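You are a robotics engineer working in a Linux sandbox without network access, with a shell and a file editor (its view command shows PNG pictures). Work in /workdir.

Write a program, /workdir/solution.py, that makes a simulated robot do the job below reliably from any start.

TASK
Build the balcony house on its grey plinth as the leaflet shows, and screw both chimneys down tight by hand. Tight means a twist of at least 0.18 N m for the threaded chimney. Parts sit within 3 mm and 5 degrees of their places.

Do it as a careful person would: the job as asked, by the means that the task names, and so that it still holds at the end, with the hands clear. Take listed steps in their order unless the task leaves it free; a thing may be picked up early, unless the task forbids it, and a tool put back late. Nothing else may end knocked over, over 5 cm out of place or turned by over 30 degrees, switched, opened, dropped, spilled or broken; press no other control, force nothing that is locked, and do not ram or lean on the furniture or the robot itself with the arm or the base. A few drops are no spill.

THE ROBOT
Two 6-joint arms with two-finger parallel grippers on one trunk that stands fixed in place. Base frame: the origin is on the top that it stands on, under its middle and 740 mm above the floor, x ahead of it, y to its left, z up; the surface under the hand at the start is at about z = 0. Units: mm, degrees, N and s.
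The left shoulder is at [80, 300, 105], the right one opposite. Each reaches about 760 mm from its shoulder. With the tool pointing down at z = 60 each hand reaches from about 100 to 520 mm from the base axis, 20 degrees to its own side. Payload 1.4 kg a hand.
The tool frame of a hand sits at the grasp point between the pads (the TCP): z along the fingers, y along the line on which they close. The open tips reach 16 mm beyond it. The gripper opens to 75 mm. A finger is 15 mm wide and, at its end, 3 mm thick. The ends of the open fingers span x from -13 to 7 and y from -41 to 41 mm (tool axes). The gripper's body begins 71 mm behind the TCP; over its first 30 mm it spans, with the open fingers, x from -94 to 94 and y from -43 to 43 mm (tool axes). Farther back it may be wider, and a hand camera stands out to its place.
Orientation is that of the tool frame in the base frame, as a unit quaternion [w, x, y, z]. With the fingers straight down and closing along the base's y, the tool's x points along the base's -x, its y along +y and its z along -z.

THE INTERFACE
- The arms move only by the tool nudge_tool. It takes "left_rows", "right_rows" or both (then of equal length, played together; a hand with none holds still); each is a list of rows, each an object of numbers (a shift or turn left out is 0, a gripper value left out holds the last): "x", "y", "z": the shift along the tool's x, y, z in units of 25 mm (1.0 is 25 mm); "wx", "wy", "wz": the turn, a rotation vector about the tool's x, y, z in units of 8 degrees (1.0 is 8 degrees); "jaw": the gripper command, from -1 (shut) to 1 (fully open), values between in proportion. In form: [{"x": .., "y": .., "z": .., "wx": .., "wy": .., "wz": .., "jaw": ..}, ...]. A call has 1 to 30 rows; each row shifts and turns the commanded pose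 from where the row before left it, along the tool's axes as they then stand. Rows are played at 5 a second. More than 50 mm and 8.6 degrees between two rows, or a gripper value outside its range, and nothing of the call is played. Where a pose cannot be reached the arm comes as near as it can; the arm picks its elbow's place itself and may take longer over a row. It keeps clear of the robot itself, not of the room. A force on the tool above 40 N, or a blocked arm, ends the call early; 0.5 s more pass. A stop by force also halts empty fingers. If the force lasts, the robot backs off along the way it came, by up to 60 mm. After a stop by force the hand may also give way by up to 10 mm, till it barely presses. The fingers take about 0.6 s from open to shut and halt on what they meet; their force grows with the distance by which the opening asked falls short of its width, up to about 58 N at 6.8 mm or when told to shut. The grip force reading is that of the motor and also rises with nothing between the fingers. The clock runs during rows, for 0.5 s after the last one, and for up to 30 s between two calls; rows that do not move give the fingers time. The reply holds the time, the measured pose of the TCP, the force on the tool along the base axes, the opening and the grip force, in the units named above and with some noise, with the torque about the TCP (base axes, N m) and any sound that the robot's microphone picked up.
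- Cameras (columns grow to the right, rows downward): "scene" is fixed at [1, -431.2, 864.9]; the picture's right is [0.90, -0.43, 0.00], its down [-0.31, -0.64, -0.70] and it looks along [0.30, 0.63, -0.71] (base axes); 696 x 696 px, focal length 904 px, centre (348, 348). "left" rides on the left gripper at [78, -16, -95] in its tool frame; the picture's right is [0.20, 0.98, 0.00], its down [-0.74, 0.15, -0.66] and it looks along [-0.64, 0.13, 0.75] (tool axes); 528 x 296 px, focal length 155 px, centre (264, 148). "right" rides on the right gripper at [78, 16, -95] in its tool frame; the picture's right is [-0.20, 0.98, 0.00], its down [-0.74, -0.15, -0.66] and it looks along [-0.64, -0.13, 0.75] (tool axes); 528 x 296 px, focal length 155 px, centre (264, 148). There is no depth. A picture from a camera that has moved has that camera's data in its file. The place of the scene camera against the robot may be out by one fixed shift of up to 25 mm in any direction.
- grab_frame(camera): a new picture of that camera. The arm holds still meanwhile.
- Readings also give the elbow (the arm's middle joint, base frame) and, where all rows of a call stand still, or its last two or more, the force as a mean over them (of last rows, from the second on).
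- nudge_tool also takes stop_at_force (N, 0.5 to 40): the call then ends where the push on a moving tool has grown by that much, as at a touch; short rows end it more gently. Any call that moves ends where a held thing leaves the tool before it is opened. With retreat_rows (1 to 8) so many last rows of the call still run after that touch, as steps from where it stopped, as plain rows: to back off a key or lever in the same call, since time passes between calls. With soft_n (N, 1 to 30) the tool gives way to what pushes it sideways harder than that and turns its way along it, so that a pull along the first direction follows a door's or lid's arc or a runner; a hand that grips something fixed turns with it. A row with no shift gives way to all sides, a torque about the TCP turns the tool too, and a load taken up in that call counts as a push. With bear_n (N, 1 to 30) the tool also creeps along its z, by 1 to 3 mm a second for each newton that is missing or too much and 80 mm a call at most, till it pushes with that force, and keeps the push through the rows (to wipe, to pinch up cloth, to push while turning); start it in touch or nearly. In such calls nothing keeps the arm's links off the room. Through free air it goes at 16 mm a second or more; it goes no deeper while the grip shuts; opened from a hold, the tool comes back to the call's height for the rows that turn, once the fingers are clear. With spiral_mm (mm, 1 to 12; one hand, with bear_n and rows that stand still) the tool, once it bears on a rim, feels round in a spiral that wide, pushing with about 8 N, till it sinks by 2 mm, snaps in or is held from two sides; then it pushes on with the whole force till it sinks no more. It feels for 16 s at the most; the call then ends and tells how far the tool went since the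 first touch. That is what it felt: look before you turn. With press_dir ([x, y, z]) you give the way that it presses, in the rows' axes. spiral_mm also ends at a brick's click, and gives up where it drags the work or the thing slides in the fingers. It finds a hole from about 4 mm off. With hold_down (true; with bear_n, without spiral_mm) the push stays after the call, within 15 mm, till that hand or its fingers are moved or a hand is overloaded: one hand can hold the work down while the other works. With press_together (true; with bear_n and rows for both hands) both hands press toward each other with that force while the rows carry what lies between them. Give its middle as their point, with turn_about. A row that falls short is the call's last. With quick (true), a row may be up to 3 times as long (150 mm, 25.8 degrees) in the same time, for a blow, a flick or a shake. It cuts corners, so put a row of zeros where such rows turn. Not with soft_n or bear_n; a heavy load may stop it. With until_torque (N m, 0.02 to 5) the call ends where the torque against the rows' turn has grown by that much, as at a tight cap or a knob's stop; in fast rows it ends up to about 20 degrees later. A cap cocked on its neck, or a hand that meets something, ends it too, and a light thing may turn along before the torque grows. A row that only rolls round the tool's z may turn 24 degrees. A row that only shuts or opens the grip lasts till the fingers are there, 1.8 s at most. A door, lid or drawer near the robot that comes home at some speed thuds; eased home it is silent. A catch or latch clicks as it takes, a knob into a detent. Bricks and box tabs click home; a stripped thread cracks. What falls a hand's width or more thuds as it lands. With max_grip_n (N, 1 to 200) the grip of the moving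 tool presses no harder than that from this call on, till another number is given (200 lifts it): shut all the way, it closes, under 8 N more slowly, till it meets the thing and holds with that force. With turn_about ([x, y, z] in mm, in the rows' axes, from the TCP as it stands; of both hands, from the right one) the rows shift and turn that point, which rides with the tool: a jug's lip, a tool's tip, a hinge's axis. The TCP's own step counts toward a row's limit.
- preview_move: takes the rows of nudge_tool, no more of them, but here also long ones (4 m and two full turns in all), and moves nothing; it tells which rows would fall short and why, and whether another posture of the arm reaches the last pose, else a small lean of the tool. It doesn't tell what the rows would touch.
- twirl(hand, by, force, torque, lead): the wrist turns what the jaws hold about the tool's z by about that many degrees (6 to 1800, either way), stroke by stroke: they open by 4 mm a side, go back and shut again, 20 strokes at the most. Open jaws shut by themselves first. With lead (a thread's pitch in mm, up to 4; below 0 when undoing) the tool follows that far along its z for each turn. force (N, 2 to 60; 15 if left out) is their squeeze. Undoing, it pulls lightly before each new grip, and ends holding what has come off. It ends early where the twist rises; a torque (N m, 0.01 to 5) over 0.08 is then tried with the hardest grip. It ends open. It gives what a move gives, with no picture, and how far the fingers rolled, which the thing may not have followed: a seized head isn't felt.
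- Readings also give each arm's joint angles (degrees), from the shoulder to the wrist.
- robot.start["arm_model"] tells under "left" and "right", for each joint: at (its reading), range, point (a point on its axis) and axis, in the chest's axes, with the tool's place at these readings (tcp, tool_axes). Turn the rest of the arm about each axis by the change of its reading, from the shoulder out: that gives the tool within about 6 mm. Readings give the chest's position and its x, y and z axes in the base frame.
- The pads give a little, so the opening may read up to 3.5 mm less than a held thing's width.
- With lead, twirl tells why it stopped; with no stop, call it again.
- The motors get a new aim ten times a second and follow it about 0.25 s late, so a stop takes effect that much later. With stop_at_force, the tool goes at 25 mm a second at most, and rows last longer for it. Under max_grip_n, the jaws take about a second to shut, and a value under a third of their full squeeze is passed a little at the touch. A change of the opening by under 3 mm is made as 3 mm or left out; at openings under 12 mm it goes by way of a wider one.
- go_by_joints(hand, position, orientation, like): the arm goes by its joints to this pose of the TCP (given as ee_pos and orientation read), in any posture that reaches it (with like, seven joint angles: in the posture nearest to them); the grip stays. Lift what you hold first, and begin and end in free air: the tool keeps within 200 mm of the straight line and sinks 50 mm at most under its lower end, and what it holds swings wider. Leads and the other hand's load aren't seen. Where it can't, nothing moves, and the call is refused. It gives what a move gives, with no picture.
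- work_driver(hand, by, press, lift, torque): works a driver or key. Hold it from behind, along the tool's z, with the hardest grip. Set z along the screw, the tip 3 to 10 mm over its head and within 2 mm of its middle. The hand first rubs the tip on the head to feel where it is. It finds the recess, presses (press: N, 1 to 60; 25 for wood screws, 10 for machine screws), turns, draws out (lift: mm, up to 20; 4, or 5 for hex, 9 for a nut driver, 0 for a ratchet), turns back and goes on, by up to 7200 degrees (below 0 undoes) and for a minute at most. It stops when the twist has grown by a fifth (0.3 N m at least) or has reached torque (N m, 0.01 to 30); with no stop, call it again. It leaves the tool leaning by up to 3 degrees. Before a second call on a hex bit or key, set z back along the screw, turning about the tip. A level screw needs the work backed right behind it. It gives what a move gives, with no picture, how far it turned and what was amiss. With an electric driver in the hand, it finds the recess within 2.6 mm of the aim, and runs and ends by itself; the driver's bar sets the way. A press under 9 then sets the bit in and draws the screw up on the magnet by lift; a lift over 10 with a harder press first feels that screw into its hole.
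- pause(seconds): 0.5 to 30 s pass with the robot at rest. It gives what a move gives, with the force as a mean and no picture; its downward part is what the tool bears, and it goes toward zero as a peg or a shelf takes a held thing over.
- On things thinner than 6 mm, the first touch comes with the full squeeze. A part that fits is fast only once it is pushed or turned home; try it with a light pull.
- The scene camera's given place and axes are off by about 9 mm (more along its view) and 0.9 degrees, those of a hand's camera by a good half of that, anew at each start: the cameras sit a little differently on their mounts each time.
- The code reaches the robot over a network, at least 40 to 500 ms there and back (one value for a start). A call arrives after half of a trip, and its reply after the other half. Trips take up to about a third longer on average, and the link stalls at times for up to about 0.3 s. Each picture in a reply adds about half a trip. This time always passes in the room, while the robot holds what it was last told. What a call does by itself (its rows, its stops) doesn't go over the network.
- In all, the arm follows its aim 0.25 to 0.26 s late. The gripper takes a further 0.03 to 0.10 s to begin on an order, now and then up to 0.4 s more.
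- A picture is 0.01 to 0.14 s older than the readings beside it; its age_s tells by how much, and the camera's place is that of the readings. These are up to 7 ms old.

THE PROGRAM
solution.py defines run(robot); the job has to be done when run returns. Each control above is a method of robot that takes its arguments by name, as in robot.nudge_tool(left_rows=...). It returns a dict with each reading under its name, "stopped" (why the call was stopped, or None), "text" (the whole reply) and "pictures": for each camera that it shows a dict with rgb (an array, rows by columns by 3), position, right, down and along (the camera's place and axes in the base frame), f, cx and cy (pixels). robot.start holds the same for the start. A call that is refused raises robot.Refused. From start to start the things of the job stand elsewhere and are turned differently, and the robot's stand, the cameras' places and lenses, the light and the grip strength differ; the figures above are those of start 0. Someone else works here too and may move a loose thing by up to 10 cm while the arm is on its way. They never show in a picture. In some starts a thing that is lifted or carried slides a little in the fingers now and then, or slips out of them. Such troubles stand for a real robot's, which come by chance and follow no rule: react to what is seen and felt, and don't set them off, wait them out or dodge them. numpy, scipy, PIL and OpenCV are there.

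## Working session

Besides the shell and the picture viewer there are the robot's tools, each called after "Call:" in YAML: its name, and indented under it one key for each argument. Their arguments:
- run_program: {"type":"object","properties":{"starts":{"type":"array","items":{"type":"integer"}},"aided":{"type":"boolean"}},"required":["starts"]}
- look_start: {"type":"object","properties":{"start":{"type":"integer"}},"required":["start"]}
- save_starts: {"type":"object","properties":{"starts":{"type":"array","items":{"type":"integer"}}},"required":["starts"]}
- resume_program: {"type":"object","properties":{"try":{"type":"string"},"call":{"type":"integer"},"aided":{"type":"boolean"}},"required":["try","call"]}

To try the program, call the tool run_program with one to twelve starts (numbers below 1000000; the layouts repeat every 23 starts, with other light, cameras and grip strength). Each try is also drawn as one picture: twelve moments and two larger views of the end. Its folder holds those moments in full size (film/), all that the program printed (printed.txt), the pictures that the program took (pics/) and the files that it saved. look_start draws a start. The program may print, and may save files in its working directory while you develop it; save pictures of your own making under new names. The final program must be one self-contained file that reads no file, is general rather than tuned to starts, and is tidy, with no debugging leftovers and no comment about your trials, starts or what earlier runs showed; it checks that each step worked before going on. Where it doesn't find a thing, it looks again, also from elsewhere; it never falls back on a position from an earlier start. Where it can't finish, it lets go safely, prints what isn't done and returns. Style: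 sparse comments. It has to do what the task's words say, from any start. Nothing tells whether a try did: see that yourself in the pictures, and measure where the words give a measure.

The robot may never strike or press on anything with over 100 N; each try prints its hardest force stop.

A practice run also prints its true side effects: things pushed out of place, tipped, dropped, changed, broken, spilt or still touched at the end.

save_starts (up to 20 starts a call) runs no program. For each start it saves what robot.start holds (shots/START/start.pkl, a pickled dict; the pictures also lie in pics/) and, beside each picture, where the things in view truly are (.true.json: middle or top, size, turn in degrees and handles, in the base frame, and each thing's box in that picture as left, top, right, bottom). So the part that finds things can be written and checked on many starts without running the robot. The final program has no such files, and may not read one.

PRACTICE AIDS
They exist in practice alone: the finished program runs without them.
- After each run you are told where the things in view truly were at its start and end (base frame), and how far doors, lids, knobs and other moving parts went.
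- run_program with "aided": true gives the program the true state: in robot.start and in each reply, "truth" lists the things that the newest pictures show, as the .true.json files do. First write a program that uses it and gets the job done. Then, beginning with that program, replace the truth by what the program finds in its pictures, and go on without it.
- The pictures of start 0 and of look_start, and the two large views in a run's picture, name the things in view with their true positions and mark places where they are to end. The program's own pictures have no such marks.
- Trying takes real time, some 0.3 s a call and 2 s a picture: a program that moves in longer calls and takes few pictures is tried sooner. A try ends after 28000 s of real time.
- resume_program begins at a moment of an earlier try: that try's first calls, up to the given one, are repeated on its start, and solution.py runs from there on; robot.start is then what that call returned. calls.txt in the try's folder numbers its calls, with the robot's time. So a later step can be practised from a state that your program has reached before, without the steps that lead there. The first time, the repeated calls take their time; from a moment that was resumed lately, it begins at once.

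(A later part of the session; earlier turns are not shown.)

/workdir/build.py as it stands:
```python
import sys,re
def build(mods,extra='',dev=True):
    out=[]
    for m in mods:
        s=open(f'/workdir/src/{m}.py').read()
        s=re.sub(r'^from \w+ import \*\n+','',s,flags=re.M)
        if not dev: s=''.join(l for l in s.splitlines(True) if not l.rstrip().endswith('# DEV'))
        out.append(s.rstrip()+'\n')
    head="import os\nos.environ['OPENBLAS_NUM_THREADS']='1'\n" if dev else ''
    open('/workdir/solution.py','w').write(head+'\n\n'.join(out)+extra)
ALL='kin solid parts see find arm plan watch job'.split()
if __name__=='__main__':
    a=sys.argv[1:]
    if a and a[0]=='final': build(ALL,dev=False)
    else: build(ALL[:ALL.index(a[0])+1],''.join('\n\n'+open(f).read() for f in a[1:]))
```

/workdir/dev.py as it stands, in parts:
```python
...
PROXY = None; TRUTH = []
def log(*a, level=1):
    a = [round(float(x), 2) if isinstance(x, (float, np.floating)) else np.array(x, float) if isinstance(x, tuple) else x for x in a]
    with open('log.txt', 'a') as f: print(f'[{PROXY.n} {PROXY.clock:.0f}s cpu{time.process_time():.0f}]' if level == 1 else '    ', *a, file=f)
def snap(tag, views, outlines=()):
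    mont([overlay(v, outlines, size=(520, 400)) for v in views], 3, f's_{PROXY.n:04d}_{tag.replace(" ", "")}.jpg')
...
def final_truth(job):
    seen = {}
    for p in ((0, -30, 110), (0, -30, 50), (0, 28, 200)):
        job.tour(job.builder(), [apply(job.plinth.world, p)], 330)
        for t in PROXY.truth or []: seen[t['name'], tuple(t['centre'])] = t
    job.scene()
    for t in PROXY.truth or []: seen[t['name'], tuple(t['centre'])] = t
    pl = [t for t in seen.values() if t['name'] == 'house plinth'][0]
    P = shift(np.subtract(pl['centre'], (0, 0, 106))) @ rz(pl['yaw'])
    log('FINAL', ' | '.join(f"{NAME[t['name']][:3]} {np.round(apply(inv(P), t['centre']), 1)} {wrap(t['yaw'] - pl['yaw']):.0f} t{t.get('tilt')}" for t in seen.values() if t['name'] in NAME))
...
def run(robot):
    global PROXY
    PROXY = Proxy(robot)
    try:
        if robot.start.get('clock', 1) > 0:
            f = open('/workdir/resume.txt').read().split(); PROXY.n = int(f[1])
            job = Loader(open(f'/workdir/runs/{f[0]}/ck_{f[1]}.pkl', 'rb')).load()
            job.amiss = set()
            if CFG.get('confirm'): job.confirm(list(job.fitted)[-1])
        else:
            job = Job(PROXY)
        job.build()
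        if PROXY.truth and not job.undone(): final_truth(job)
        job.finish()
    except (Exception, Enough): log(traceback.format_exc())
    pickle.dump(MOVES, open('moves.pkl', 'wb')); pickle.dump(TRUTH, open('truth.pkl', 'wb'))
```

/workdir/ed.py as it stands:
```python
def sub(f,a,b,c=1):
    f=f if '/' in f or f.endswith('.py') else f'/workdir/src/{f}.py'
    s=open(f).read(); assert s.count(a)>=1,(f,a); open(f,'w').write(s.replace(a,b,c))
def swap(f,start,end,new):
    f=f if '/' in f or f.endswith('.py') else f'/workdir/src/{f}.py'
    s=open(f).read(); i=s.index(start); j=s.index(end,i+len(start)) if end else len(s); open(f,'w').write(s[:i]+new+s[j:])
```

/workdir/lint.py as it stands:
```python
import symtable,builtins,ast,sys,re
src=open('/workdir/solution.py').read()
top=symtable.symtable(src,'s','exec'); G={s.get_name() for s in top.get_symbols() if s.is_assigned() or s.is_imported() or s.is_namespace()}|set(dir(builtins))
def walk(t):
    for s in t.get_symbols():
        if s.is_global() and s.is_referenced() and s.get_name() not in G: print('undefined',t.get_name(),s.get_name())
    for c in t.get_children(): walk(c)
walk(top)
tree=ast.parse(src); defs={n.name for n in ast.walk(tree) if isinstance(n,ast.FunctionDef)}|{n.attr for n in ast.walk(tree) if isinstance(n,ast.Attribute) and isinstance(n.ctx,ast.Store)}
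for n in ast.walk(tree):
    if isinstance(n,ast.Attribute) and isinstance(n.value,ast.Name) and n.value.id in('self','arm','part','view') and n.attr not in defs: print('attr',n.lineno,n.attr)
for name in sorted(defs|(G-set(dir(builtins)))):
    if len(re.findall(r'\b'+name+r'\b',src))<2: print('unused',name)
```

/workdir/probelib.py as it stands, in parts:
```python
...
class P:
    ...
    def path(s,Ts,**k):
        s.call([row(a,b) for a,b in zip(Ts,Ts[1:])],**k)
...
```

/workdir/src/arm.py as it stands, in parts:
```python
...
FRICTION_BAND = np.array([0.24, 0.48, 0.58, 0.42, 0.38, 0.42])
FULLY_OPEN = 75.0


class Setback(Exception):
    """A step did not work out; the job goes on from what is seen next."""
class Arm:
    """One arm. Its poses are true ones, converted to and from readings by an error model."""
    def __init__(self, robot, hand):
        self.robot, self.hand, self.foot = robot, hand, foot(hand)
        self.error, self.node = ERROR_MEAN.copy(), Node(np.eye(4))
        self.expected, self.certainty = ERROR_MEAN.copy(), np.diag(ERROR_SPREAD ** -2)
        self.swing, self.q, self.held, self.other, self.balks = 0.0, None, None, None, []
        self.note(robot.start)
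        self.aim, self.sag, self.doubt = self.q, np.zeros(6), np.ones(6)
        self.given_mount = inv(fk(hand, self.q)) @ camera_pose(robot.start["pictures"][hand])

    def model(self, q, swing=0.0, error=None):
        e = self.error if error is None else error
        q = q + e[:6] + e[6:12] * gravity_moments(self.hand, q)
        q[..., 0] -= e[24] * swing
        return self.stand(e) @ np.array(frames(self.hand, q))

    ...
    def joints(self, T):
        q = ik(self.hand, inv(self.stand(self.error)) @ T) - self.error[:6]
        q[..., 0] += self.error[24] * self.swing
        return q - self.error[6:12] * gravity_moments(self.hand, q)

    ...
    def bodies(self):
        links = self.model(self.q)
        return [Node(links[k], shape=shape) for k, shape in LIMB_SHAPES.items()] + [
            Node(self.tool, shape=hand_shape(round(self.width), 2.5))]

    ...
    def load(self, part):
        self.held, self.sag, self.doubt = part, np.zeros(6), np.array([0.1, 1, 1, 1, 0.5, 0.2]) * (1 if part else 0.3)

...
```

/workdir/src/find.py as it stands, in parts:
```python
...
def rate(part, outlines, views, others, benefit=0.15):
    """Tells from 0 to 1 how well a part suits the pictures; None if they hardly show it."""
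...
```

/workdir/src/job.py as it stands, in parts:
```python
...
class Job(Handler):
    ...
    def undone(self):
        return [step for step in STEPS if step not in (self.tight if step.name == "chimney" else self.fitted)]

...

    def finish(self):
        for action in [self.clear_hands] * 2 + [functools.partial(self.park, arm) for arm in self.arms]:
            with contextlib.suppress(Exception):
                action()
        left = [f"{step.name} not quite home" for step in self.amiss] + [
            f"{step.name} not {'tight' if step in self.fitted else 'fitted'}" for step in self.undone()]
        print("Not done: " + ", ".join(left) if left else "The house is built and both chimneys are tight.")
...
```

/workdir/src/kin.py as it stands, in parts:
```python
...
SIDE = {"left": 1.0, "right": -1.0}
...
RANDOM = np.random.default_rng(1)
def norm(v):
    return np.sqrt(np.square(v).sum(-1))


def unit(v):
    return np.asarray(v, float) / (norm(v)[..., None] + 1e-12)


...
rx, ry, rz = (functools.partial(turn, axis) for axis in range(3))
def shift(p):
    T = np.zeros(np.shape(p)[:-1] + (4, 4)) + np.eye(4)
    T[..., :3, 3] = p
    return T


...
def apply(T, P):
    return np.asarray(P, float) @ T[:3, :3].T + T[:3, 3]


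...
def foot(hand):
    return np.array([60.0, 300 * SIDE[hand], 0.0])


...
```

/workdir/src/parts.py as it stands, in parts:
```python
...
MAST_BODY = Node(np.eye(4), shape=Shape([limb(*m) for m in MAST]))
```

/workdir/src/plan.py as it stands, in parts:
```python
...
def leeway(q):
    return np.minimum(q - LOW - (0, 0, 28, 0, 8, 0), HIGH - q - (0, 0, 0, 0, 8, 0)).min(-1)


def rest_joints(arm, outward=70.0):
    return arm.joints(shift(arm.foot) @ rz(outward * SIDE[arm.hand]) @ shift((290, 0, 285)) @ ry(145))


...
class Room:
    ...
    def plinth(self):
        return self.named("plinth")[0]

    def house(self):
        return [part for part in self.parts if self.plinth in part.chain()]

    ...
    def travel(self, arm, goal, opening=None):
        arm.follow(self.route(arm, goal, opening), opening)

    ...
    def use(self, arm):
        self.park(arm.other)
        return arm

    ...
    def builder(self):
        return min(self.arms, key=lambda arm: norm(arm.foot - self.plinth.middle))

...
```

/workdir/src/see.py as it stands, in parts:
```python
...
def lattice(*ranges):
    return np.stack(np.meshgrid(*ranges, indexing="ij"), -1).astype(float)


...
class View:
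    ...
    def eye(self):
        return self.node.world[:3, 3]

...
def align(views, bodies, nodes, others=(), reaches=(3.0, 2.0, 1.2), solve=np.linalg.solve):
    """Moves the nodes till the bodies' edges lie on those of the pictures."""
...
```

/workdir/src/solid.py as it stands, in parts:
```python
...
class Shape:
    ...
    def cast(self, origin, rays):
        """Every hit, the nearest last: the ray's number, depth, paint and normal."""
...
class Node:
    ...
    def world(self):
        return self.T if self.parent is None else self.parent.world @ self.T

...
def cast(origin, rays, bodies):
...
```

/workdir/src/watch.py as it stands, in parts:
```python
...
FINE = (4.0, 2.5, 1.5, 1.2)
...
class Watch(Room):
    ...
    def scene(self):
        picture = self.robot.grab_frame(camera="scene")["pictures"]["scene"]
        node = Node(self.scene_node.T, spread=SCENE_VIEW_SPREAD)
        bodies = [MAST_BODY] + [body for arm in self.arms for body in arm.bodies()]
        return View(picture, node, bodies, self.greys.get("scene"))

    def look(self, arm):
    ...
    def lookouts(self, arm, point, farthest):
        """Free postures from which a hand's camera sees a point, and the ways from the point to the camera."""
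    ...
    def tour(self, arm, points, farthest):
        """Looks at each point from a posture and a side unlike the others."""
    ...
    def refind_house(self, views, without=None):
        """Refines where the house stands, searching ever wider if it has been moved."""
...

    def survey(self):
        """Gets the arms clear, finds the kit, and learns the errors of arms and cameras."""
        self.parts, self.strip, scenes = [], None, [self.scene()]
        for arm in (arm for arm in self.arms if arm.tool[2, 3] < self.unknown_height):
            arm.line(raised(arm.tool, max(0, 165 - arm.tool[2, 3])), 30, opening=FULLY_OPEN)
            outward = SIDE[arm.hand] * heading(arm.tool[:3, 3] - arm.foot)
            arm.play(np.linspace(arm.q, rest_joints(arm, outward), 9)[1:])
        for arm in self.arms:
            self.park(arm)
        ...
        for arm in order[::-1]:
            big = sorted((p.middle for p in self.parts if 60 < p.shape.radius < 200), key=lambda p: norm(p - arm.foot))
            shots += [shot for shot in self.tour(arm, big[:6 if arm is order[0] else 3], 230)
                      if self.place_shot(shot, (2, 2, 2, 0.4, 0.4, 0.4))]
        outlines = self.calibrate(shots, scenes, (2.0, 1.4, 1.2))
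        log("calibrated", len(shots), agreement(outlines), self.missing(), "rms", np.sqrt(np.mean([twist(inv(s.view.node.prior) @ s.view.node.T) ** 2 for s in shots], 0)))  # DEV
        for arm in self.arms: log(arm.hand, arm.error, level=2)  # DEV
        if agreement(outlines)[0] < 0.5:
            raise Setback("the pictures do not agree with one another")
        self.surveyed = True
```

```bash
cd /workdir && cat > t_rest.py <<'EOF'
import sys,pickle,json,glob,types
sys.path.insert(0,'src')
from job import *
np.set_printoptions(precision=2,suppress=True,linewidth=220)
C=[(o,r,z) for o in (70,95,50) for r,z in ((290,285),(380,300),(460,300))]
print(C)
for s in range(23):
    st=pickle.load(open(f'shots/{s}/start.pkl','rb')); rb=types.SimpleNamespace(start=st)
    tr=[t for f in glob.glob(f'shots/{s}/pics/*.true.json') for t in (lambda j: j if isinstance(j,list) else j.get('things',j))(json.load(open(f)))]
    pl=[t for t in tr if t['name']=='house plinth'][0]['centre']
    arms=[Arm(rb,h) for h in SIDE]; idle=max(arms,key=lambda a:norm(a.foot-pl)); eye=np.array(st['pictures']['scene']['position'])
    pts=lattice(np.linspace(-70,70,5),np.linspace(-70,70,5),np.linspace(40,230,5)).reshape(-1,3)+(pl[0],pl[1],0)
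    out=[]
    for o,r,z in C:
        q=idle.joints(shift(idle.foot)@rz(o*SIDE[idle.hand])@shift((r,0,z))@ry(145)); idle.q=q; idle.node.T=idle.model(q)[-1]
        out.append((cast(eye,unit(pts-eye),idle.bodies())[0]<norm(pts-eye)).mean())
        if s==0: print(q,leeway(q))
    print(s,idle.hand,eye.round(),np.array(out),'mast',(cast(eye,unit(pts-eye),[MAST_BODY])[0]<norm(pts-eye)).mean())
EOF
python t_rest.py
```

```text
[(70, 290, 285), (70, 380, 300), (70, 460, 300), (95, 290, 285), (95, 380, 300), (95, 460, 300), (50, 290, 285), (50, 380, 300), (50, 460, 300)]
[-68.21  -8.56  78.26  75.02  91.8    0.94] 12.981298253161512
[-68.66  14.27  49.65  80.68  91.54   0.56] 7.31888900178069
[-68.93  39.07  13.56  91.9   91.39   0.35] -16.44242306679289
[-93.07  -9.12  78.33  75.09  91.94   1.01] 12.914618526945958
[-93.56  13.66  49.86  80.66  91.65   0.6 ] 7.338463546521069
[-93.85  38.57  13.56  91.97  91.49   0.37] -16.441141700416253
[-48.55  -8.18  78.21  74.97  91.45   0.76] 13.030463349834363
[-48.92  14.69  49.51  80.69  91.25   0.46] 7.305830415456313
[-49.13  39.41  13.56  91.85  91.13   0.28] -16.443306983314148
0 right [   1. -431.  865.] [0. 0. 0. 0. 0. 0. 0. 0. 0.] mast 0.0
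1 left [-186.  417.  636.] [0.   0.   0.   0.02 0.   0.   0.01 0.   0.  ] mast 0.0
2 right [ -71. -309.  782.] [0. 0. 0. 0. 0. 0. 0. 0. 0.] mast 0.0
3 left [ 76. 492. 874.] [0. 0. 0. 0. 0. 0. 0. 0. 0.] mast 0.0
4 left [-10. 496. 757.] [0. 0. 0. 0. 0. 0. 0. 0. 0.] mast 0.0
5 right [-360. -610.  990.] [0. 0. 0. 0. 0. 0. 0. 0. 0.] mast 0.0
6 right [-103. -458.  761.] [0. 0. 0. 0. 0. 0. 0. 0. 0.] mast 0.0
7 left [-246.  524. 1208.] [0. 0. 0. 0. 0. 0. 0. 0. 0.] mast 0.0
8 right [-167. -346.  773.] [0. 0. 0. 0. 0. 0. 0. 0. 0.] mast 0.0
9 right [ -60. -366.  847.] [0. 0. 0. 0. 0. 0. 0. 0. 0.] mast 0.0
10 right [-114. -299.  845.] [0. 0. 0. 0. 0. 0. 0. 0. 0.] mast 0.0
11 right [  96. -373.  861.] [0. 0. 0. 0. 0. 0. 0. 0. 0.] mast 0.0
12 left [ -9. 501. 840.] [0. 0. 0. 0. 0. 0. 0. 0. 0.] mast 0.0
13 left [-75. 428. 750.] [0. 0. 0. 0. 0. 0. 0. 0. 0.] mast 0.0
14 right [-621. -669. 1349.] [0. 0. 0. 0. 0. 0. 0. 0. 0.] mast 0.0
15 left [-151.  440.  636.] [0.11 0.   0.   0.17 0.   0.   0.11 0.   0.  ] mast 0.0
16 left [ -86. -936.  952.] [0. 0. 0. 0. 0. 0. 0. 0. 0.] mast 0.0
17 right [ -24.   41. 1342.] [0. 0. 0. 0. 0. 0. 0. 0. 0.] mast 0.0
18 right [-160. -397.  732.] [0.02 0.   0.   0.   0.   0.   0.02 0.   0.  ] mast 0.0
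19 left [ -76.  550. 1144.] [0. 0. 0. 0. 0. 0. 0. 0. 0.] mast 0.0
20 right [  27. -376.  863.] [0. 0. 0. 0. 0. 0. 0. 0. 0.] mast 0.0
21 right [-106. -342.  776.] [0. 0. 0. 0. 0. 0. 0. 0. 0.] mast 0.0
22 right [  44. -335.  892.] [0. 0. 0. 0. 0. 0. 0. 0. 0.] mast 0.0
```

```bash
cd /workdir && cat > t_rest2.py <<'EOF'
import sys,pickle,json,glob,types
sys.path.insert(0,'src')
from job import *
np.set_printoptions(precision=2,suppress=True,linewidth=220)
C=[(70,290,285),(70,380,285),(60,380,285),(95,380,285),(70,410,260)]
st=pickle.load(open(f'shots/0/start.pkl','rb')); rb=types.SimpleNamespace(start=st); arms=[Arm(rb,h) for h in SIDE]
for f in sorted(glob.glob('runs/*/pics/000_scene.json')):
    s=int(f.split('start')[1].split('/')[0])
    tr=[t for g in glob.glob(f'shots/{s%23}/pics/*.true.json') for t in (lambda j: j if isinstance(j,list) else j.get('things',j))(json.load(open(g)))]
    pl=[t for t in tr if t['name']=='house plinth'][0]['centre']
    idle=max(arms,key=lambda a:norm(a.foot-pl)); eye=np.array(json.load(open(f))['position'])
    pts=lattice(np.linspace(-70,70,5),np.linspace(-70,70,5),np.linspace(40,230,5)).reshape(-1,3)+(pl[0],pl[1],0)
    out=[]
    for o,r,z in C:
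        q=idle.joints(shift(idle.foot)@rz(o*SIDE[idle.hand])@shift((r,0,z))@ry(145)); idle.q=q; idle.node.T=idle.model(q)[-1]
        out.append((cast(eye,unit(pts-eye),idle.bodies())[0]<norm(pts-eye)).mean())
    print(s,idle.hand,eye.round(),np.array(out))
EOF
python t_rest2.py | grep -v "\[0. 0. 0. 0. 0.\]"; python t_rest2.py | wc -l; sed -n 1,3p runs/022_start61/calls.txt; cat runs/022_start61/printed.txt; grep -v "nudge_tool$\|grab_frame$" runs/022_start61/calls.txt | head
```

```text
26 left [-203.  538.  650.] [0.59 0.   0.   0.   0.  ]
29 right [-699. -859. 1111.] [0.03 0.   0.   0.   0.  ]
35 left [-507.  682.  838.] [0.01 0.   0.   0.   0.  ]
36 left [-513.  907. 1140.] [0.06 0.   0.   0.   0.  ]
39 left [-155.  475.  676.] [0.22 0.   0.   0.   0.  ]
41 right [ -534. -1432.  1371.] [0.48 0.34 0.41 0.21 0.26]
60 right [-179. -459.  706.] [0.02 0.   0.   0.   0.  ]
62 left [-153.  527.  614.] [0.84 0.02 0.   0.08 0.  ]
64 right [-106. -446.  720.] [0.16 0.   0.   0.   0.  ]
65 left [-162.  495.  597.] [0.78 0.   0.   0.02 0.  ]
36
1 0.1 s grab_frame
2 1.2 s nudge_tool
3 3.3 s nudge_tool
Setback: the upper storey is not where it was
Setback: the right arm was held up
The house is built and both chimneys are tight.
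```

```bash
cd /workdir && python - <<'EOF'
from ed import *
sub('plan','shift((290, 0, 285)) @ ry(145))','shift((arm.rest_reach, 0, 285)) @ ry(145))')
sub('arm','''        self.robot, self.hand, self.foot = robot, hand, foot(hand)
''','''        self.robot, self.hand, self.foot, self.rest_reach = robot, hand, foot(hand), REST_FOLDED
''')
sub('arm','FULLY_OPEN = 75.0\n','FULLY_OPEN = 75.0\nREST_FOLDED, REST_STRETCHED = 290.0, 380.0\n')
sub('watch','''            raise Setback("the pictures do not agree with one another")
''','''            raise Setback("the pictures do not agree with one another")
        self.keep_out_of_sight(order[1])
''')
sub('watch','''    def survey(self):''','''    def keep_out_of_sight(self, arm):
        """Lets a parked arm rest farther out if it hides the site from the scene camera."""
        eye = self.scene_node.T[:3, 3]
        sight = self.plinth.middle + RANDOM.uniform(-100, 100, (200, 3)) - eye
        if (cast(eye, unit(sight), arm.bodies())[0] < norm(sight)).mean() > 0.1:
            arm.rest_reach = REST_STRETCHED
        log("rest", arm.hand, arm.rest_reach)  # DEV

    def survey(self):''')
sub('job','''    def finish(self):
        for action in [self.clear_hands] * 2 + [functools''','''    def look_over(self):
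        """Sees from the front that the fitted parts are still in their places."""
        arm = self.use(self.builder())
        postures, ways = self.lookouts(arm, apply(self.plinth.world, (0, -50, 110)), 330)
        self.travel(arm, postures[(ways @ self.plinth.world[:3, 1]).argmin()], FULLY_OPEN)
        views = [self.look(arm), self.scene()]
        self.refind_house(views)
        outlines = align(views, self.house(), [view.node for view in views], self.parts, FINE[2:])
        for step, leg in self.fitted.items():
            merit = rate(leg.part, outlines, views, self.parts, 0.5)
            log("look over", step.name, merit, getattr(leg.part, "dbg", 0), level=2)  # DEV
            if merit is not None and merit < 0.12:
                self.amiss.add(step)
        snap("over", views, outlines)  # DEV

    def finish(self):
        checks = [] if self.undone() else [self.look_over]
        for action in [self.clear_hands] * 2 + checks + [functools''')
sub('dev.py','''        if PROXY.truth and not job.undone(): final_truth(job)
        job.finish()
''','''        job.finish()
        if PROXY.truth and not job.undone(): final_truth(job)
''')
sub('dev.py','''    seen = {}
    for p in ((0, -30, 110), (0, -30, 50), (0, 28, 200)):
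        job.tour(job.builder(), [apply(job.plinth.world, p)], 330)
        for t in PROXY.truth or []: seen[t['name'], tuple(t['centre'])] = t
    job.scene()
''','''    seen = {}
''')
EOF
echo '{"clock":4000}' > cfg.json; python build.py job dev.py; python lint.py; df -h /workdir | tail -1; du -sh runs
```

```text
unused __getattr__
unused io
unused persistent_id
unused persistent_load
/dev/vda        252G  7.3G   74G   9% /
5.7G	runs
```

Call:
run_program:
  starts: [61,62,72,73,74,75,76,77,78,79,80,81]
  aided: true

```text
start 61: the program ran to its end; ended at 1306 s after 940 calls; force stops 0; side effects: none; picture: runs/023_start61/film.png
truly, at the start (base frame, mm): house plinth middle [338.0, -190.0, 106.0], turned -94.0 degrees; ground storey middle [114.0, -45.0, 35.0], turned 85.0 degrees; balcony floor middle [312.0, 5.0, 9.0], turned -90.0 degrees; upper storey middle [470.0, 8.0, 36.0], turned -99.0 degrees; tiled roof middle [401.0, 199.0, 18.0], turned -128.0 degrees; house door middle [430.0, -405.0, 38.0], turned -90.0 degrees; balcony shutter middle [430.0, -347.0, 38.0], turned -90.0 degrees; balcony shutter middle [430.0, -463.0, 38.0], turned -90.0 degrees; baluster middle [167.0, -341.0, 20.0], turned -171.0 degrees; baluster middle [488.0, -267.0, 20.0], turned -130.0 degrees; baluster middle [235.0, -200.0, 20.0], turned 101.0 degrees; baluster middle [490.0, -235.0, 20.0], turned -168.0 degrees; handrail middle [398.0, 12.0, 6.0], turned -85.0 degrees; threaded chimney middle [180.0, -161.0, 15.0], turned -97.0 degrees; threaded chimney middle [188.0, -258.0, 15.0], turned 87.0 degrees; lacquer tin middle [490.0, 345.0, 31.0], turned -90.0 degrees
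truly, at the end (base frame, mm): house plinth middle [385.0, -181.0, 106.0], turned -122.0 degrees; ground storey middle [408.0, -196.0, 55.0], turned -123.0 degrees; balcony floor middle [389.0, -185.0, 99.0], turned -123.0 degrees; upper storey middle [408.0, -196.0, 133.0], turned -122.0 degrees; tiled roof middle [408.0, -196.0, 187.0], turned -123.0 degrees; house door middle [396.0, -189.0, 57.0], turned -123.0 degrees; balcony shutter middle [410.0, -163.0, 133.0], turned -122.0 degrees; balcony shutter middle [379.0, -212.0, 133.0], turned -122.0 degrees; baluster middle [328.0, -210.0, 118.0], turned 40.0 degrees; baluster middle [348.0, -180.0, 118.0], turned 112.0 degrees; baluster middle [368.0, -150.0, 118.0], turned 175.0 degrees; baluster middle [387.0, -119.0, 118.0], turned 155.0 degrees; handrail middle [358.0, -164.0, 135.0], turned -123.0 degrees; threaded chimney middle [433.0, -158.0, 220.0], turned -126.0 degrees; threaded chimney middle [384.0, -234.0, 220.0], turned 142.0 degrees; bus bonnet middle [222.0, -605.0, 14.0], turned -90.0 degrees
Setback: the ground storey is not where it was
Setback: the floor slipped out of the fingers
Setback: a part has been moved
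The house is built and both chimneys are tight.

start 62: the program ran to its end; ended at 1339 s after 986 calls; force stops 0; side effects: none; picture: runs/023_start62/film.png
truly, at the start (base frame, mm): house plinth middle [423.0, -189.0, 106.0], turned 11.0 degrees; ground storey middle [250.0, 163.0, 35.0], turned 5.0 degrees; balcony floor middle [195.0, 9.0, 9.0], turned -62.0 degrees; upper storey middle [581.0, 168.0, 36.0], turned -96.0 degrees; tiled roof middle [256.0, 286.0, 18.0], turned 6.0 degrees; house door middle [430.0, -405.0, 38.0], turned -90.0 degrees; balcony shutter middle [430.0, -347.0, 38.0], turned -90.0 degrees; balcony shutter middle [430.0, -463.0, 38.0], turned -90.0 degrees; baluster middle [504.0, -323.0, 20.0], turned 152.0 degrees; baluster middle [310.0, -303.0, 20.0], turned 42.0 degrees; baluster middle [278.0, -139.0, 20.0], turned 172.0 degrees; baluster middle [496.0, -470.0, 20.0], turned 22.0 degrees; handrail middle [233.0, -208.0, 6.0], turned 171.0 degrees; threaded chimney middle [206.0, -141.0, 15.0], turned -26.0 degrees; threaded chimney middle [163.0, -286.0, 15.0], turned 88.0 degrees; lacquer tin middle [490.0, 345.0, 31.0], turned -90.0 degrees
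truly, at the end (base frame, mm): house plinth middle [423.0, -189.0, 106.0], turned -16.0 degrees; ground storey middle [430.0, -162.0, 55.0], turned -16.0 degrees; balcony floor middle [424.0, -182.0, 99.0], turned -16.0 degrees; upper storey middle [432.0, -162.0, 133.0], turned -15.0 degrees; tiled roof middle [432.0, -161.0, 187.0], turned 164.0 degrees; baluster middle [362.0, -204.0, 118.0], turned 51.0 degrees; baluster middle [397.0, -213.0, 118.0], turned -85.0 degrees; handrail middle [415.0, -219.0, 135.0], turned 165.0 degrees; threaded chimney middle [388.0, -150.0, 220.0], turned -13.0 degrees; threaded chimney middle [474.0, -174.0, 220.0], turned 26.0 degrees; bus bonnet middle [222.0, -605.0, 14.0], turned -90.0 degrees; wheel set middle [225.0, -688.0, 20.0], turned -90.0 degrees; wheel set middle [317.0, -688.0, 20.0], turned -90.0 degrees; bus roof middle [380.0, -605.0, 13.0], turned 0.0 degrees; bus bumper middle [407.0, -686.0, 7.0], turned -90.0 degrees; bus chassis middle [215.0, -880.0, 19.0], turned -90.0 degrees
Setback: the handrail is not where it was
The house is built and both chimneys are tight.

start 72: the program ran to its end; ended at 1695 s after 982 calls; force stops 0; side effects: none; picture: runs/023_start72/film.png
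truly, at the start (base frame, mm): house plinth middle [365.0, -190.0, 106.0], turned 2.0 degrees; ground storey middle [171.0, 199.0, 35.0], turned 72.0 degrees; balcony floor middle [268.0, 33.0, 9.0], turned 18.0 degrees; upper storey middle [479.0, 11.0, 36.0], turned -97.0 degrees; tiled roof middle [373.0, 252.0, 18.0], turned -73.0 degrees; house door middle [430.0, -405.0, 38.0], turned -90.0 degrees; balcony shutter middle [430.0, -347.0, 38.0], turned -90.0 degrees; balcony shutter middle [430.0, -463.0, 38.0], turned -90.0 degrees; baluster middle [299.0, -288.0, 20.0], turned -50.0 degrees; baluster middle [314.0, -343.0, 20.0], turned 97.0 degrees; baluster middle [509.0, -256.0, 20.0], turned 107.0 degrees; handrail middle [418.0, -13.0, 6.0], turned -90.0 degrees; threaded chimney middle [170.0, -194.0, 15.0], turned -61.0 degrees; threaded chimney middle [221.0, -168.0, 15.0], turned -138.0 degrees; lacquer tin middle [490.0, 345.0, 31.0], turned -90.0 degrees; lacquer tin middle [590.0, 330.0, 31.0], turned -90.0 degrees
truly, at the end (base frame, mm): house plinth middle [377.0, -184.0, 106.0], turned -17.0 degrees; ground storey middle [385.0, -157.0, 55.0], turned -16.0 degrees; balcony floor middle [378.0, -179.0, 99.0], turned -17.0 degrees; upper storey middle [385.0, -158.0, 133.0], turned -17.0 degrees; tiled roof middle [386.0, -156.0, 187.0], turned 163.0 degrees; baluster middle [315.0, -198.0, 118.0], turned -101.0 degrees; handrail middle [367.0, -215.0, 135.0], turned 163.0 degrees; threaded chimney middle [428.0, -170.0, 220.0], turned -70.0 degrees; threaded chimney middle [342.0, -144.0, 220.0], turned -107.0 degrees; bus bonnet middle [222.0, -605.0, 14.0], turned -90.0 degrees; wheel set middle [225.0, -688.0, 20.0], turned -90.0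 degrees; wheel set middle [317.0, -688.0, 20.0], turned -90.0 degrees; bus roof middle [380.0, -605.0, 13.0], turned 0.0 degrees; bus bumper middle [407.0, -686.0, 7.0], turned -90.0 degrees; bus chassis middle [215.0, -880.0, 19.0], turned -90.0 degrees
Setback: the baluster slipped out of the fingers
Setback: a part has been moved
Setback: the chimney is not where it was
The house is built and both chimneys are tight.

start 73: the program ran to its end; ended at 1522 s after 894 calls; force stops 0; side effects: none; picture: runs/023_start73/film.png
truly, at the start (base frame, mm): house plinth middle [412.0, -196.0, 106.0], turned -105.0 degrees; ground storey middle [182.0, 181.0, 35.0], turned 90.0 degrees; balcony floor middle [296.0, 1.0, 9.0], turned -93.0 degrees; upper storey middle [470.0, 23.0, 36.0], turned -88.0 degrees; tiled roof middle [364.0, 216.0, 18.0], turned -112.0 degrees; house door middle [430.0, -405.0, 38.0], turned -90.0 degrees; balcony shutter middle [430.0, -347.0, 38.0], turned -90.0 degrees; balcony shutter middle [430.0, -463.0, 38.0], turned -90.0 degrees; baluster middle [277.0, -355.0, 20.0], turned 152.0 degrees; baluster middle [258.0, -182.0, 20.0], turned 43.0 degrees; baluster middle [319.0, -390.0, 6.0], turned -90.0 degrees; baluster middle [228.0, -251.0, 20.0], turned 45.0 degrees; handrail middle [416.0, 24.0, 6.0], turned 88.0 degrees; threaded chimney middle [161.0, -108.0, 15.0], turned 101.0 degrees; threaded chimney middle [218.0, -349.0, 15.0], turned -124.0 degrees; lacquer tin middle [490.0, 345.0, 31.0], turned -90.0 degrees
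truly, at the end (base frame, mm): house plinth middle [388.0, -191.0, 106.0], turned -123.0 degrees; ground storey middle [411.0, -205.0, 55.0], turned -123.0 degrees; balcony floor middle [392.0, -193.0, 99.0], turned -123.0 degrees; upper storey middle [411.0, -206.0, 133.0], turned -123.0 degrees; tiled roof middle [411.0, -205.0, 187.0], turned -123.0 degrees; house door middle [398.0, -197.0, 57.0], turned -123.0 degrees; balcony shutter middle [414.0, -171.0, 133.0], turned -123.0 degrees; balcony shutter middle [382.0, -222.0, 133.0], turned -123.0 degrees; baluster middle [351.0, -189.0, 118.0], turned 174.0 degrees; baluster middle [389.0, -128.0, 118.0], turned 87.0 degrees; baluster middle [331.0, -219.0, 118.0], turned 12.0 degrees; baluster middle [370.0, -158.0, 118.0], turned 107.0 degrees; handrail middle [360.0, -173.0, 135.0], turned 57.0 degrees; threaded chimney middle [436.0, -168.0, 220.0], turned 53.0 degrees; threaded chimney middle [387.0, -244.0, 220.0], turned -78.0 degrees; bus bonnet middle [222.0, -605.0, 14.0], turned -90.0 degrees
The house is built and both chimneys are tight.

start 74: the program ran to its end; ended at 1062 s after 802 calls; force stops 0; side effects: none; picture: runs/023_start74/film.png
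truly, at the start (base frame, mm): house plinth middle [399.0, 206.0, 106.0], turned -90.0 degrees; ground storey middle [177.0, 405.0, 35.0], turned 67.0 degrees; balcony floor middle [348.0, 408.0, 9.0], turned 168.0 degrees; upper storey middle [291.0, 575.0, 36.0], turned 108.0 degrees; tiled roof middle [400.0, 605.0, 18.0], turned -90.0 degrees; house door middle [430.0, -5.0, 38.0], turned -90.0 degrees; balcony shutter middle [430.0, 53.0, 38.0], turned -90.0 degrees; balcony shutter middle [430.0, -63.0, 38.0], turned -90.0 degrees; baluster middle [478.0, 345.0, 20.0], turned -97.0 degrees; baluster middle [485.0, 85.0, 20.0], turned 100.0 degrees; baluster middle [251.0, 52.0, 20.0], turned 115.0 degrees; baluster middle [268.0, 171.0, 20.0], turned 40.0 degrees; handrail middle [504.0, 606.0, 6.0], turned -92.0 degrees; threaded chimney middle [181.0, 117.0, 15.0], turned 76.0 degrees; threaded chimney middle [292.0, 95.0, 15.0], turned 17.0 degrees; bus bumper middle [407.0, -286.0, 7.0], turned -90.0 degrees
truly, at the end (base frame, mm): house plinth middle [397.0, 205.0, 106.0], turned -56.0 degrees; ground storey middle [420.0, 220.0, 55.0], turned -56.0 degrees; balcony floor middle [401.0, 208.0, 99.0], turned -56.0 degrees; upper storey middle [421.0, 220.0, 133.0], turned -56.0 degrees; tiled roof middle [420.0, 222.0, 187.0], turned 125.0 degrees; house door middle [407.0, 211.0, 57.0], turned -56.0 degrees; balcony shutter middle [391.0, 236.0, 133.0], turned -56.0 degrees; balcony shutter middle [425.0, 187.0, 133.0], turned -55.0 degrees; baluster middle [400.0, 143.0, 118.0], turned -130.0 degrees; baluster middle [359.0, 202.0, 118.0], turned 63.0 degrees; baluster middle [380.0, 173.0, 118.0], turned 127.0 degrees; baluster middle [340.0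, 232.0, 118.0], turned 50.0 degrees; handrail middle [370.0, 187.0, 135.0], turned 124.0 degrees; threaded chimney middle [446.0, 184.0, 220.0], turned 156.0 degrees; threaded chimney middle [395.0, 258.0, 220.0], turned 39.0 degrees; bus chassis middle [215.0, -480.0, 19.0], turned -90.0 degrees
The house is built and both chimneys are tight.

start 75: the program ran to its end; ended at 1031 s after 834 calls; force stops 0; side effects: none; picture: runs/023_start75/film.png
truly, at the start (base frame, mm): house plinth middle [408.0, 184.0, 106.0], turned -88.0 degrees; ground storey middle [156.0, 621.0, 35.0], turned -44.0 degrees; balcony floor middle [297.0, 469.0, 9.0], turned -96.0 degrees; upper storey middle [487.0, 542.0, 36.0], turned -100.0 degrees; tiled roof middle [343.0, 670.0, 18.0], turned 114.0 degrees; house door middle [430.0, -5.0, 38.0], turned -90.0 degrees; balcony shutter middle [430.0, 53.0, 38.0], turned -90.0 degrees; balcony shutter middle [430.0, -63.0, 38.0], turned -90.0 degrees; baluster middle [172.0, 196.0, 20.0], turned -152.0 degrees; baluster middle [204.0, 169.0, 20.0], turned -171.0 degrees; baluster middle [508.0, 54.0, 20.0], turned -107.0 degrees; baluster middle [502.0, 111.0, 20.0], turned -91.0 degrees; handrail middle [473.0, 361.0, 6.0], turned -69.0 degrees; threaded chimney middle [257.0, 317.0, 15.0], turned -136.0 degrees; threaded chimney middle [313.0, 99.0, 15.0], turned -3.0 degrees; bus bumper middle [407.0, -286.0, 7.0], turned -90.0 degrees
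truly, at the end (base frame, mm): house plinth middle [402.0, 208.0, 106.0], turned -55.0 degrees; ground storey middle [426.0, 224.0, 55.0], turned -55.0 degrees; balcony floor middle [406.0, 212.0, 99.0], turned -55.0 degrees; upper storey middle [425.0, 224.0, 133.0], turned -56.0 degrees; tiled roof middle [426.0, 224.0, 187.0], turned -55.0 degrees; house door middle [413.0, 215.0, 57.0], turned -55.0 degrees; balcony shutter middle [396.0, 240.0, 133.0], turned -56.0 degrees; balcony shutter middle [430.0, 190.0, 133.0], turned -56.0 degrees; baluster middle [405.0, 147.0, 118.0], turned 170.0 degrees; baluster middle [344.0, 236.0, 118.0], turned 94.0 degrees; baluster middle [385.0, 175.0, 118.0], turned -122.0 degrees; baluster middle [365.0, 205.0, 118.0], turned -162.0 degrees; handrail middle [374.0, 191.0, 135.0], turned -56.0 degrees; threaded chimney middle [399.0, 261.0, 220.0], turned 125.0 degrees; threaded chimney middle [450.0, 187.0, 220.0], turned -56.0 degrees; bus chassis middle [215.0, -480.0, 19.0], turned -90.0 degrees
The house is built and both chimneys are tight.

start 76: the program ran to its end; ended at 1065 s after 789 calls; force stops 0; side effects: none; picture: runs/023_start76/film.png
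truly, at the start (base frame, mm): house plinth middle [378.0, -181.0, 106.0], turned 27.0 degrees; ground storey middle [237.0, 196.0, 35.0], turned 60.0 degrees; balcony floor middle [318.0, 7.0, 9.0], turned -90.0 degrees; upper storey middle [497.0, 75.0, 36.0], turned -177.0 degrees; tiled roof middle [379.0, 269.0, 18.0], turned 86.0 degrees; house door middle [430.0, -405.0, 38.0], turned -90.0 degrees; balcony shutter middle [430.0, -347.0, 38.0], turned -90.0 degrees; balcony shutter middle [430.0, -463.0, 38.0], turned -90.0 degrees; baluster middle [481.0, -514.0, 20.0], turned -62.0 degrees; baluster middle [225.0, -283.0, 20.0], turned -136.0 degrees; baluster middle [473.0, -359.0, 20.0], turned -126.0 degrees; baluster middle [556.0, -498.0, 20.0], turned 82.0 degrees; handrail middle [162.0, -131.0, 6.0], turned -78.0 degrees; threaded chimney middle [239.0, -149.0, 15.0], turned -106.0 degrees; threaded chimney middle [284.0, -338.0, 15.0], turned -21.0 degrees; lacquer tin middle [490.0, 345.0, 31.0], turned -90.0 degrees
truly, at the end (base frame, mm): house plinth middle [383.0, -177.0, 106.0], turned -14.0 degrees; ground storey middle [390.0, -150.0, 55.0], turned -14.0 degrees; balcony floor middle [383.0, -172.0, 99.0], turned -14.0 degrees; upper storey middle [389.0, -150.0, 133.0], turned -14.0 degrees; tiled roof middle [389.0, -149.0, 187.0], turned -14.0 degrees; baluster middle [323.0, -196.0, 118.0], turned 161.0 degrees; handrail middle [375.0, -208.0, 135.0], turned 167.0 degrees; threaded chimney middle [346.0, -139.0, 220.0], turned -103.0 degrees; threaded chimney middle [433.0, -161.0, 220.0], turned -61.0 degrees; bus bonnet middle [222.0, -605.0, 14.0], turned -90.0 degrees; wheel set middle [225.0, -688.0, 20.0], turned -90.0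 degrees; wheel set middle [317.0, -688.0, 20.0], turned -90.0 degrees; bus roof middle [380.0, -605.0, 13.0], turned 0.0 degrees; bus bumper middle [407.0, -686.0, 7.0], turned -90.0 degrees; bus chassis middle [215.0, -880.0, 19.0], turned -90.0 degrees
The house is built and both chimneys are tight.

start 77: the program ran to its end; ended at 1218 s after 847 calls; force stops 0; side effects: none; picture: runs/023_start77/film.png
truly, at the start (base frame, mm): house plinth middle [412.0, 193.0, 106.0], turned -103.0 degrees; ground storey middle [275.0, 684.0, 35.0], turned 70.0 degrees; balcony floor middle [193.0, 438.0, 9.0], turned 67.0 degrees; upper storey middle [433.0, 419.0, 36.0], turned -94.0 degrees; tiled roof middle [546.0, 519.0, 18.0], turned -101.0 degrees; house door middle [430.0, -5.0, 38.0], turned -90.0 degrees; balcony shutter middle [430.0, 53.0, 38.0], turned -90.0 degrees; balcony shutter middle [430.0, -63.0, 38.0], turned -90.0 degrees; baluster middle [306.0, -124.0, 20.0], turned -75.0 degrees; baluster middle [292.0, 190.0, 20.0], turned 43.0 degrees; baluster middle [294.0, 90.0, 20.0], turned -150.0 degrees; baluster middle [241.0, 30.0, 20.0], turned -111.0 degrees; handrail middle [211.0, 207.0, 6.0], turned 77.0 degrees; threaded chimney middle [137.0, 309.0, 15.0], turned 75.0 degrees; threaded chimney middle [282.0, 145.0, 15.0], turned 173.0 degrees; bus bumper middle [407.0, -286.0, 7.0], turned -90.0 degrees
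truly, at the end (base frame, mm): house plinth middle [407.0, 209.0, 106.0], turned -55.0 degrees; ground storey middle [430.0, 223.0, 55.0], turned -55.0 degrees; balcony floor middle [412.0, 212.0, 99.0], turned -55.0 degrees; upper storey middle [430.0, 224.0, 133.0], turned -56.0 degrees; tiled roof middle [431.0, 224.0, 187.0], turned 124.0 degrees; house door middle [418.0, 214.0, 57.0], turned -55.0 degrees; balcony shutter middle [401.0, 240.0, 133.0], turned -56.0 degrees; balcony shutter middle [434.0, 190.0, 133.0], turned -56.0 degrees; baluster middle [412.0, 147.0, 118.0], turned -57.0 degrees; baluster middle [351.0, 236.0, 118.0], turned 3.0 degrees; baluster middle [372.0, 206.0, 118.0], turned -130.0 degrees; baluster middle [392.0, 177.0, 118.0], turned 69.0 degrees; handrail middle [381.0, 191.0, 135.0], turned 125.0 degrees; threaded chimney middle [456.0, 188.0, 220.0], turned 75.0 degrees; threaded chimney middle [405.0, 262.0, 220.0], turned 124.0 degrees
The house is built and both chimneys are tight.

start 78: the program ran to its end; ended at 1173 s after 787 calls; force stops 0; side effects: none; picture: runs/023_start78/film.png
truly, at the start (base frame, mm): house plinth middle [432.0, 205.0, 106.0], turned 175.0 degrees; ground storey middle [178.0, 442.0, 35.0], turned 101.0 degrees; balcony floor middle [300.0, 446.0, 9.0], turned -93.0 degrees; upper storey middle [463.0, 364.0, 36.0], turned -99.0 degrees; tiled roof middle [479.0, 576.0, 18.0], turned -89.0 degrees; house door middle [430.0, -5.0, 38.0], turned -90.0 degrees; balcony shutter middle [430.0, 53.0, 38.0], turned -90.0 degrees; balcony shutter middle [430.0, -63.0, 38.0], turned -90.0 degrees; baluster middle [411.0, -122.0, 20.0], turned -103.0 degrees; baluster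 middle [307.0, 32.0, 20.0], turned -19.0 degrees; baluster middle [233.0, 18.0, 20.0], turned 158.0 degrees; baluster middle [173.0, 172.0, 20.0], turned -125.0 degrees; handrail middle [385.0, 389.0, 6.0], turned -90.0 degrees; threaded chimney middle [146.0, 224.0, 15.0], turned 81.0 degrees; threaded chimney middle [222.0, 132.0, 15.0], turned -35.0 degrees; bus bumper middle [407.0, -286.0, 7.0], turned -90.0 degrees
truly, at the end (base frame, mm): house plinth middle [401.0, 182.0, 106.0], turned -166.0 degrees; ground storey middle [409.0, 155.0, 55.0], turned -166.0 degrees; balcony floor middle [402.0, 177.0, 99.0], turned -166.0 degrees; upper storey middle [408.0, 155.0, 133.0], turned -166.0 degrees; tiled roof middle [408.0, 156.0, 187.0], turned -166.0 degrees; house door middle [404.0, 170.0, 57.0], turned -166.0 degrees; balcony shutter middle [434.0, 176.0, 133.0], turned -166.0 degrees; balcony shutter middle [375.0, 163.0, 133.0], turned -166.0 degrees; baluster middle [341.0, 201.0, 118.0], turned -36.0 degrees; baluster middle [446.0, 226.0, 118.0], turned 22.0 degrees; baluster middle [376.0, 210.0, 118.0], turned -147.0 degrees; baluster middle [411.0, 217.0, 118.0], turned -118.0 degrees; handrail middle [394.0, 214.0, 135.0], turned -167.0 degrees; threaded chimney middle [364.0, 145.0, 220.0], turned 9.0 degrees; threaded chimney middle [452.0, 166.0, 220.0], turned -72.0 degrees; bus chassis middle [215.0, -480.0, 19.0], turned -90.0 degrees
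The house is built and both chimneys are tight.

start 79: the program ran to its end; ended at 1197 s after 840 calls; force stops 0; side effects: none; picture: runs/023_start79/film.png
truly, at the start (base frame, mm): house plinth middle [433.0, 87.0, 106.0], turned -79.0 degrees; ground storey middle [215.0, 427.0, 35.0], turned 139.0 degrees; balcony floor middle [244.0, 265.0, 9.0], turned 29.0 degrees; upper storey middle [456.0, 315.0, 36.0], turned -31.0 degrees; tiled roof middle [397.0, 534.0, 18.0], turned -3.0 degrees; house door middle [430.0, -105.0, 38.0], turned -90.0 degrees; balcony shutter middle [430.0, -47.0, 38.0], turned -90.0 degrees; balcony shutter middle [430.0, -163.0, 38.0], turned -90.0 degrees; baluster middle [509.0, -34.0, 20.0], turned 157.0 degrees; baluster middle [209.0, 56.0, 20.0], turned 54.0 degrees; baluster middle [174.0, 61.0, 20.0], turned 11.0 degrees; baluster middle [504.0, -79.0, 20.0], turned 1.0 degrees; handrail middle [492.0, 428.0, 6.0], turned 155.0 degrees; threaded chimney middle [243.0, 124.0, 15.0], turned 44.0 degrees; threaded chimney middle [289.0, 71.0, 15.0], turned 106.0 degrees; bus roof middle [380.0, -305.0, 13.0], turned 0.0 degrees
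truly, at the end (base frame, mm): house plinth middle [399.0, 108.0, 106.0], turned -67.0 degrees; ground storey middle [425.0, 118.0, 55.0], turned -67.0 degrees; balcony floor middle [404.0, 110.0, 99.0], turned -67.0 degrees; upper storey middle [425.0, 118.0, 133.0], turned -67.0 degrees; tiled roof middle [425.0, 118.0, 187.0], turned -68.0 degrees; house door middle [411.0, 113.0, 57.0], turned -67.0 degrees; balcony shutter middle [400.0, 140.0, 133.0], turned -67.0 degrees; balcony shutter middle [422.0, 85.0, 133.0], turned -67.0 degrees; baluster middle [376.0, 79.0, 118.0], turned 112.0 degrees; baluster middle [348.0, 145.0, 118.0], turned -144.0 degrees; baluster middle [362.0, 113.0, 118.0], turned -7.0 degrees; baluster middle [390.0, 45.0, 118.0], turned -26.0 degrees; handrail middle [370.0, 96.0, 135.0], turned 113.0 degrees; threaded chimney middle [443.0, 77.0, 220.0], turned -33.0 degrees; threaded chimney middle [407.0, 160.0, 220.0], turned 67.0 degrees; bus chassis middle [215.0, -580.0, 19.0], turned -90.0 degrees
The house is built and both chimneys are tight.

start 80: the program ran to its end; ended at 1224 s after 883 calls; force stops 0; side effects: none; picture: runs/023_start80/film.png
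truly, at the start (base frame, mm): house plinth middle [395.0, 221.0, 106.0], turned -94.0 degrees; ground storey middle [298.0, 590.0, 35.0], turned -19.0 degrees; balcony floor middle [213.0, 417.0, 9.0], turned -128.0 degrees; upper storey middle [454.0, 362.0, 36.0], turned 6.0 degrees; tiled roof middle [526.0, 562.0, 18.0], turned -157.0 degrees; house door middle [430.0, -5.0, 38.0], turned -90.0 degrees; balcony shutter middle [430.0, 53.0, 38.0], turned -90.0 degrees; balcony shutter middle [430.0, -63.0, 38.0], turned -90.0 degrees; baluster middle [532.0, -83.0, 20.0], turned -13.0 degrees; baluster middle [511.0, 153.0, 20.0], turned -146.0 degrees; baluster middle [392.0, 103.0, 20.0], turned 26.0 degrees; baluster middle [314.0, 84.0, 20.0], turned 88.0 degrees; handrail middle [228.0, 129.0, 6.0], turned 96.0 degrees; threaded chimney middle [295.0, 269.0, 15.0], turned 133.0 degrees; threaded chimney middle [290.0, 185.0, 15.0], turned -165.0 degrees; bus bumper middle [407.0, -286.0, 7.0], turned -90.0 degrees
truly, at the end (base frame, mm): house plinth middle [424.0, 310.0, 106.0], turned -38.0 degrees; ground storey middle [442.0, 332.0, 55.0], turned -38.0 degrees; balcony floor middle [427.0, 314.0, 99.0], turned -37.0 degrees; upper storey middle [441.0, 332.0, 133.0], turned -37.0 degrees; tiled roof middle [441.0, 332.0, 187.0], turned 143.0 degrees; house door middle [433.0, 320.0, 57.0], turned -38.0 degrees; balcony shutter middle [408.0, 337.0, 133.0], turned -37.0 degrees; balcony shutter middle [456.0, 302.0, 133.0], turned -37.0 degrees; baluster middle [449.0, 252.0, 118.0], turned 11.0 degrees; baluster middle [391.0, 295.0, 118.0], turned -155.0 degrees; baluster middle [361.0, 317.0, 118.0], turned 61.0 degrees; baluster middle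 [419.0, 274.0, 118.0], turned 110.0 degrees; handrail middle [405.0, 285.0, 135.0], turned 143.0 degrees; threaded chimney middle [406.0, 359.0, 220.0], turned 101.0 degrees; threaded chimney middle [477.0, 304.0, 220.0], turned 139.0 degrees
The house is built and both chimneys are tight.

start 81: the program ran to its end; ended at 1161 s after 903 calls; force stops 0; side effects: none; picture: runs/023_start81/film.png
truly, at the start (base frame, mm): house plinth middle [373.0, -220.0, 106.0], turned -88.0 degrees; ground storey middle [566.0, 175.0, 35.0], turned 128.0 degrees; balcony floor middle [271.0, -16.0, 9.0], turned -161.0 degrees; upper storey middle [491.0, -31.0, 36.0], turned -84.0 degrees; tiled roof middle [290.0, 248.0, 18.0], turned -166.0 degrees; house door middle [430.0, -405.0, 38.0], turned -90.0 degrees; balcony shutter middle [430.0, -347.0, 38.0], turned -90.0 degrees; balcony shutter middle [430.0, -463.0, 38.0], turned -90.0 degrees; baluster middle [492.0, -286.0, 20.0], turned 61.0 degrees; baluster middle [508.0, -249.0, 20.0], turned -81.0 degrees; baluster middle [247.0, -154.0, 20.0], turned 119.0 degrees; handrail middle [398.0, -39.0, 6.0], turned -94.0 degrees; threaded chimney middle [242.0, -235.0, 15.0], turned 30.0 degrees; threaded chimney middle [232.0, -363.0, 15.0], turned -90.0 degrees; lacquer tin middle [490.0, 345.0, 31.0], turned -90.0 degrees; lacquer tin middle [590.0, 330.0, 31.0], turned -90.0 degrees
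truly, at the end (base frame, mm): house plinth middle [376.0, -181.0, 106.0], turned -126.0 degrees; ground storey middle [397.0, -197.0, 55.0], turned -127.0 degrees; balcony floor middle [380.0, -185.0, 99.0], turned -126.0 degrees; upper storey middle [397.0, -197.0, 133.0], turned -126.0 degrees; tiled roof middle [397.0, -198.0, 187.0], turned -126.0 degrees; house door middle [385.0, -188.0, 57.0], turned -127.0 degrees; balcony shutter middle [402.0, -164.0, 133.0], turned -126.0 degrees; balcony shutter middle [367.0, -212.0, 133.0], turned -126.0 degrees; baluster middle [339.0, -177.0, 118.0], turned 77.0 degrees; baluster middle [318.0, -206.0, 118.0], turned -18.0 degrees; baluster middle [361.0, -149.0, 118.0], turned -95.0 degrees; baluster middle [382.0, -119.0, 118.0], turned 120.0 degrees; handrail middle [350.0, -163.0, 135.0], turned -126.0 degrees; threaded chimney middle [425.0, -161.0, 220.0], turned 48.0 degrees; threaded chimney middle [372.0, -234.0, 220.0], turned -38.0 degrees; bus bonnet middle [222.0, -605.0, 14.0], turned -90.0 degrees
Setback: the upper storey is not where it was
The house is built and both chimneys are tight.
```

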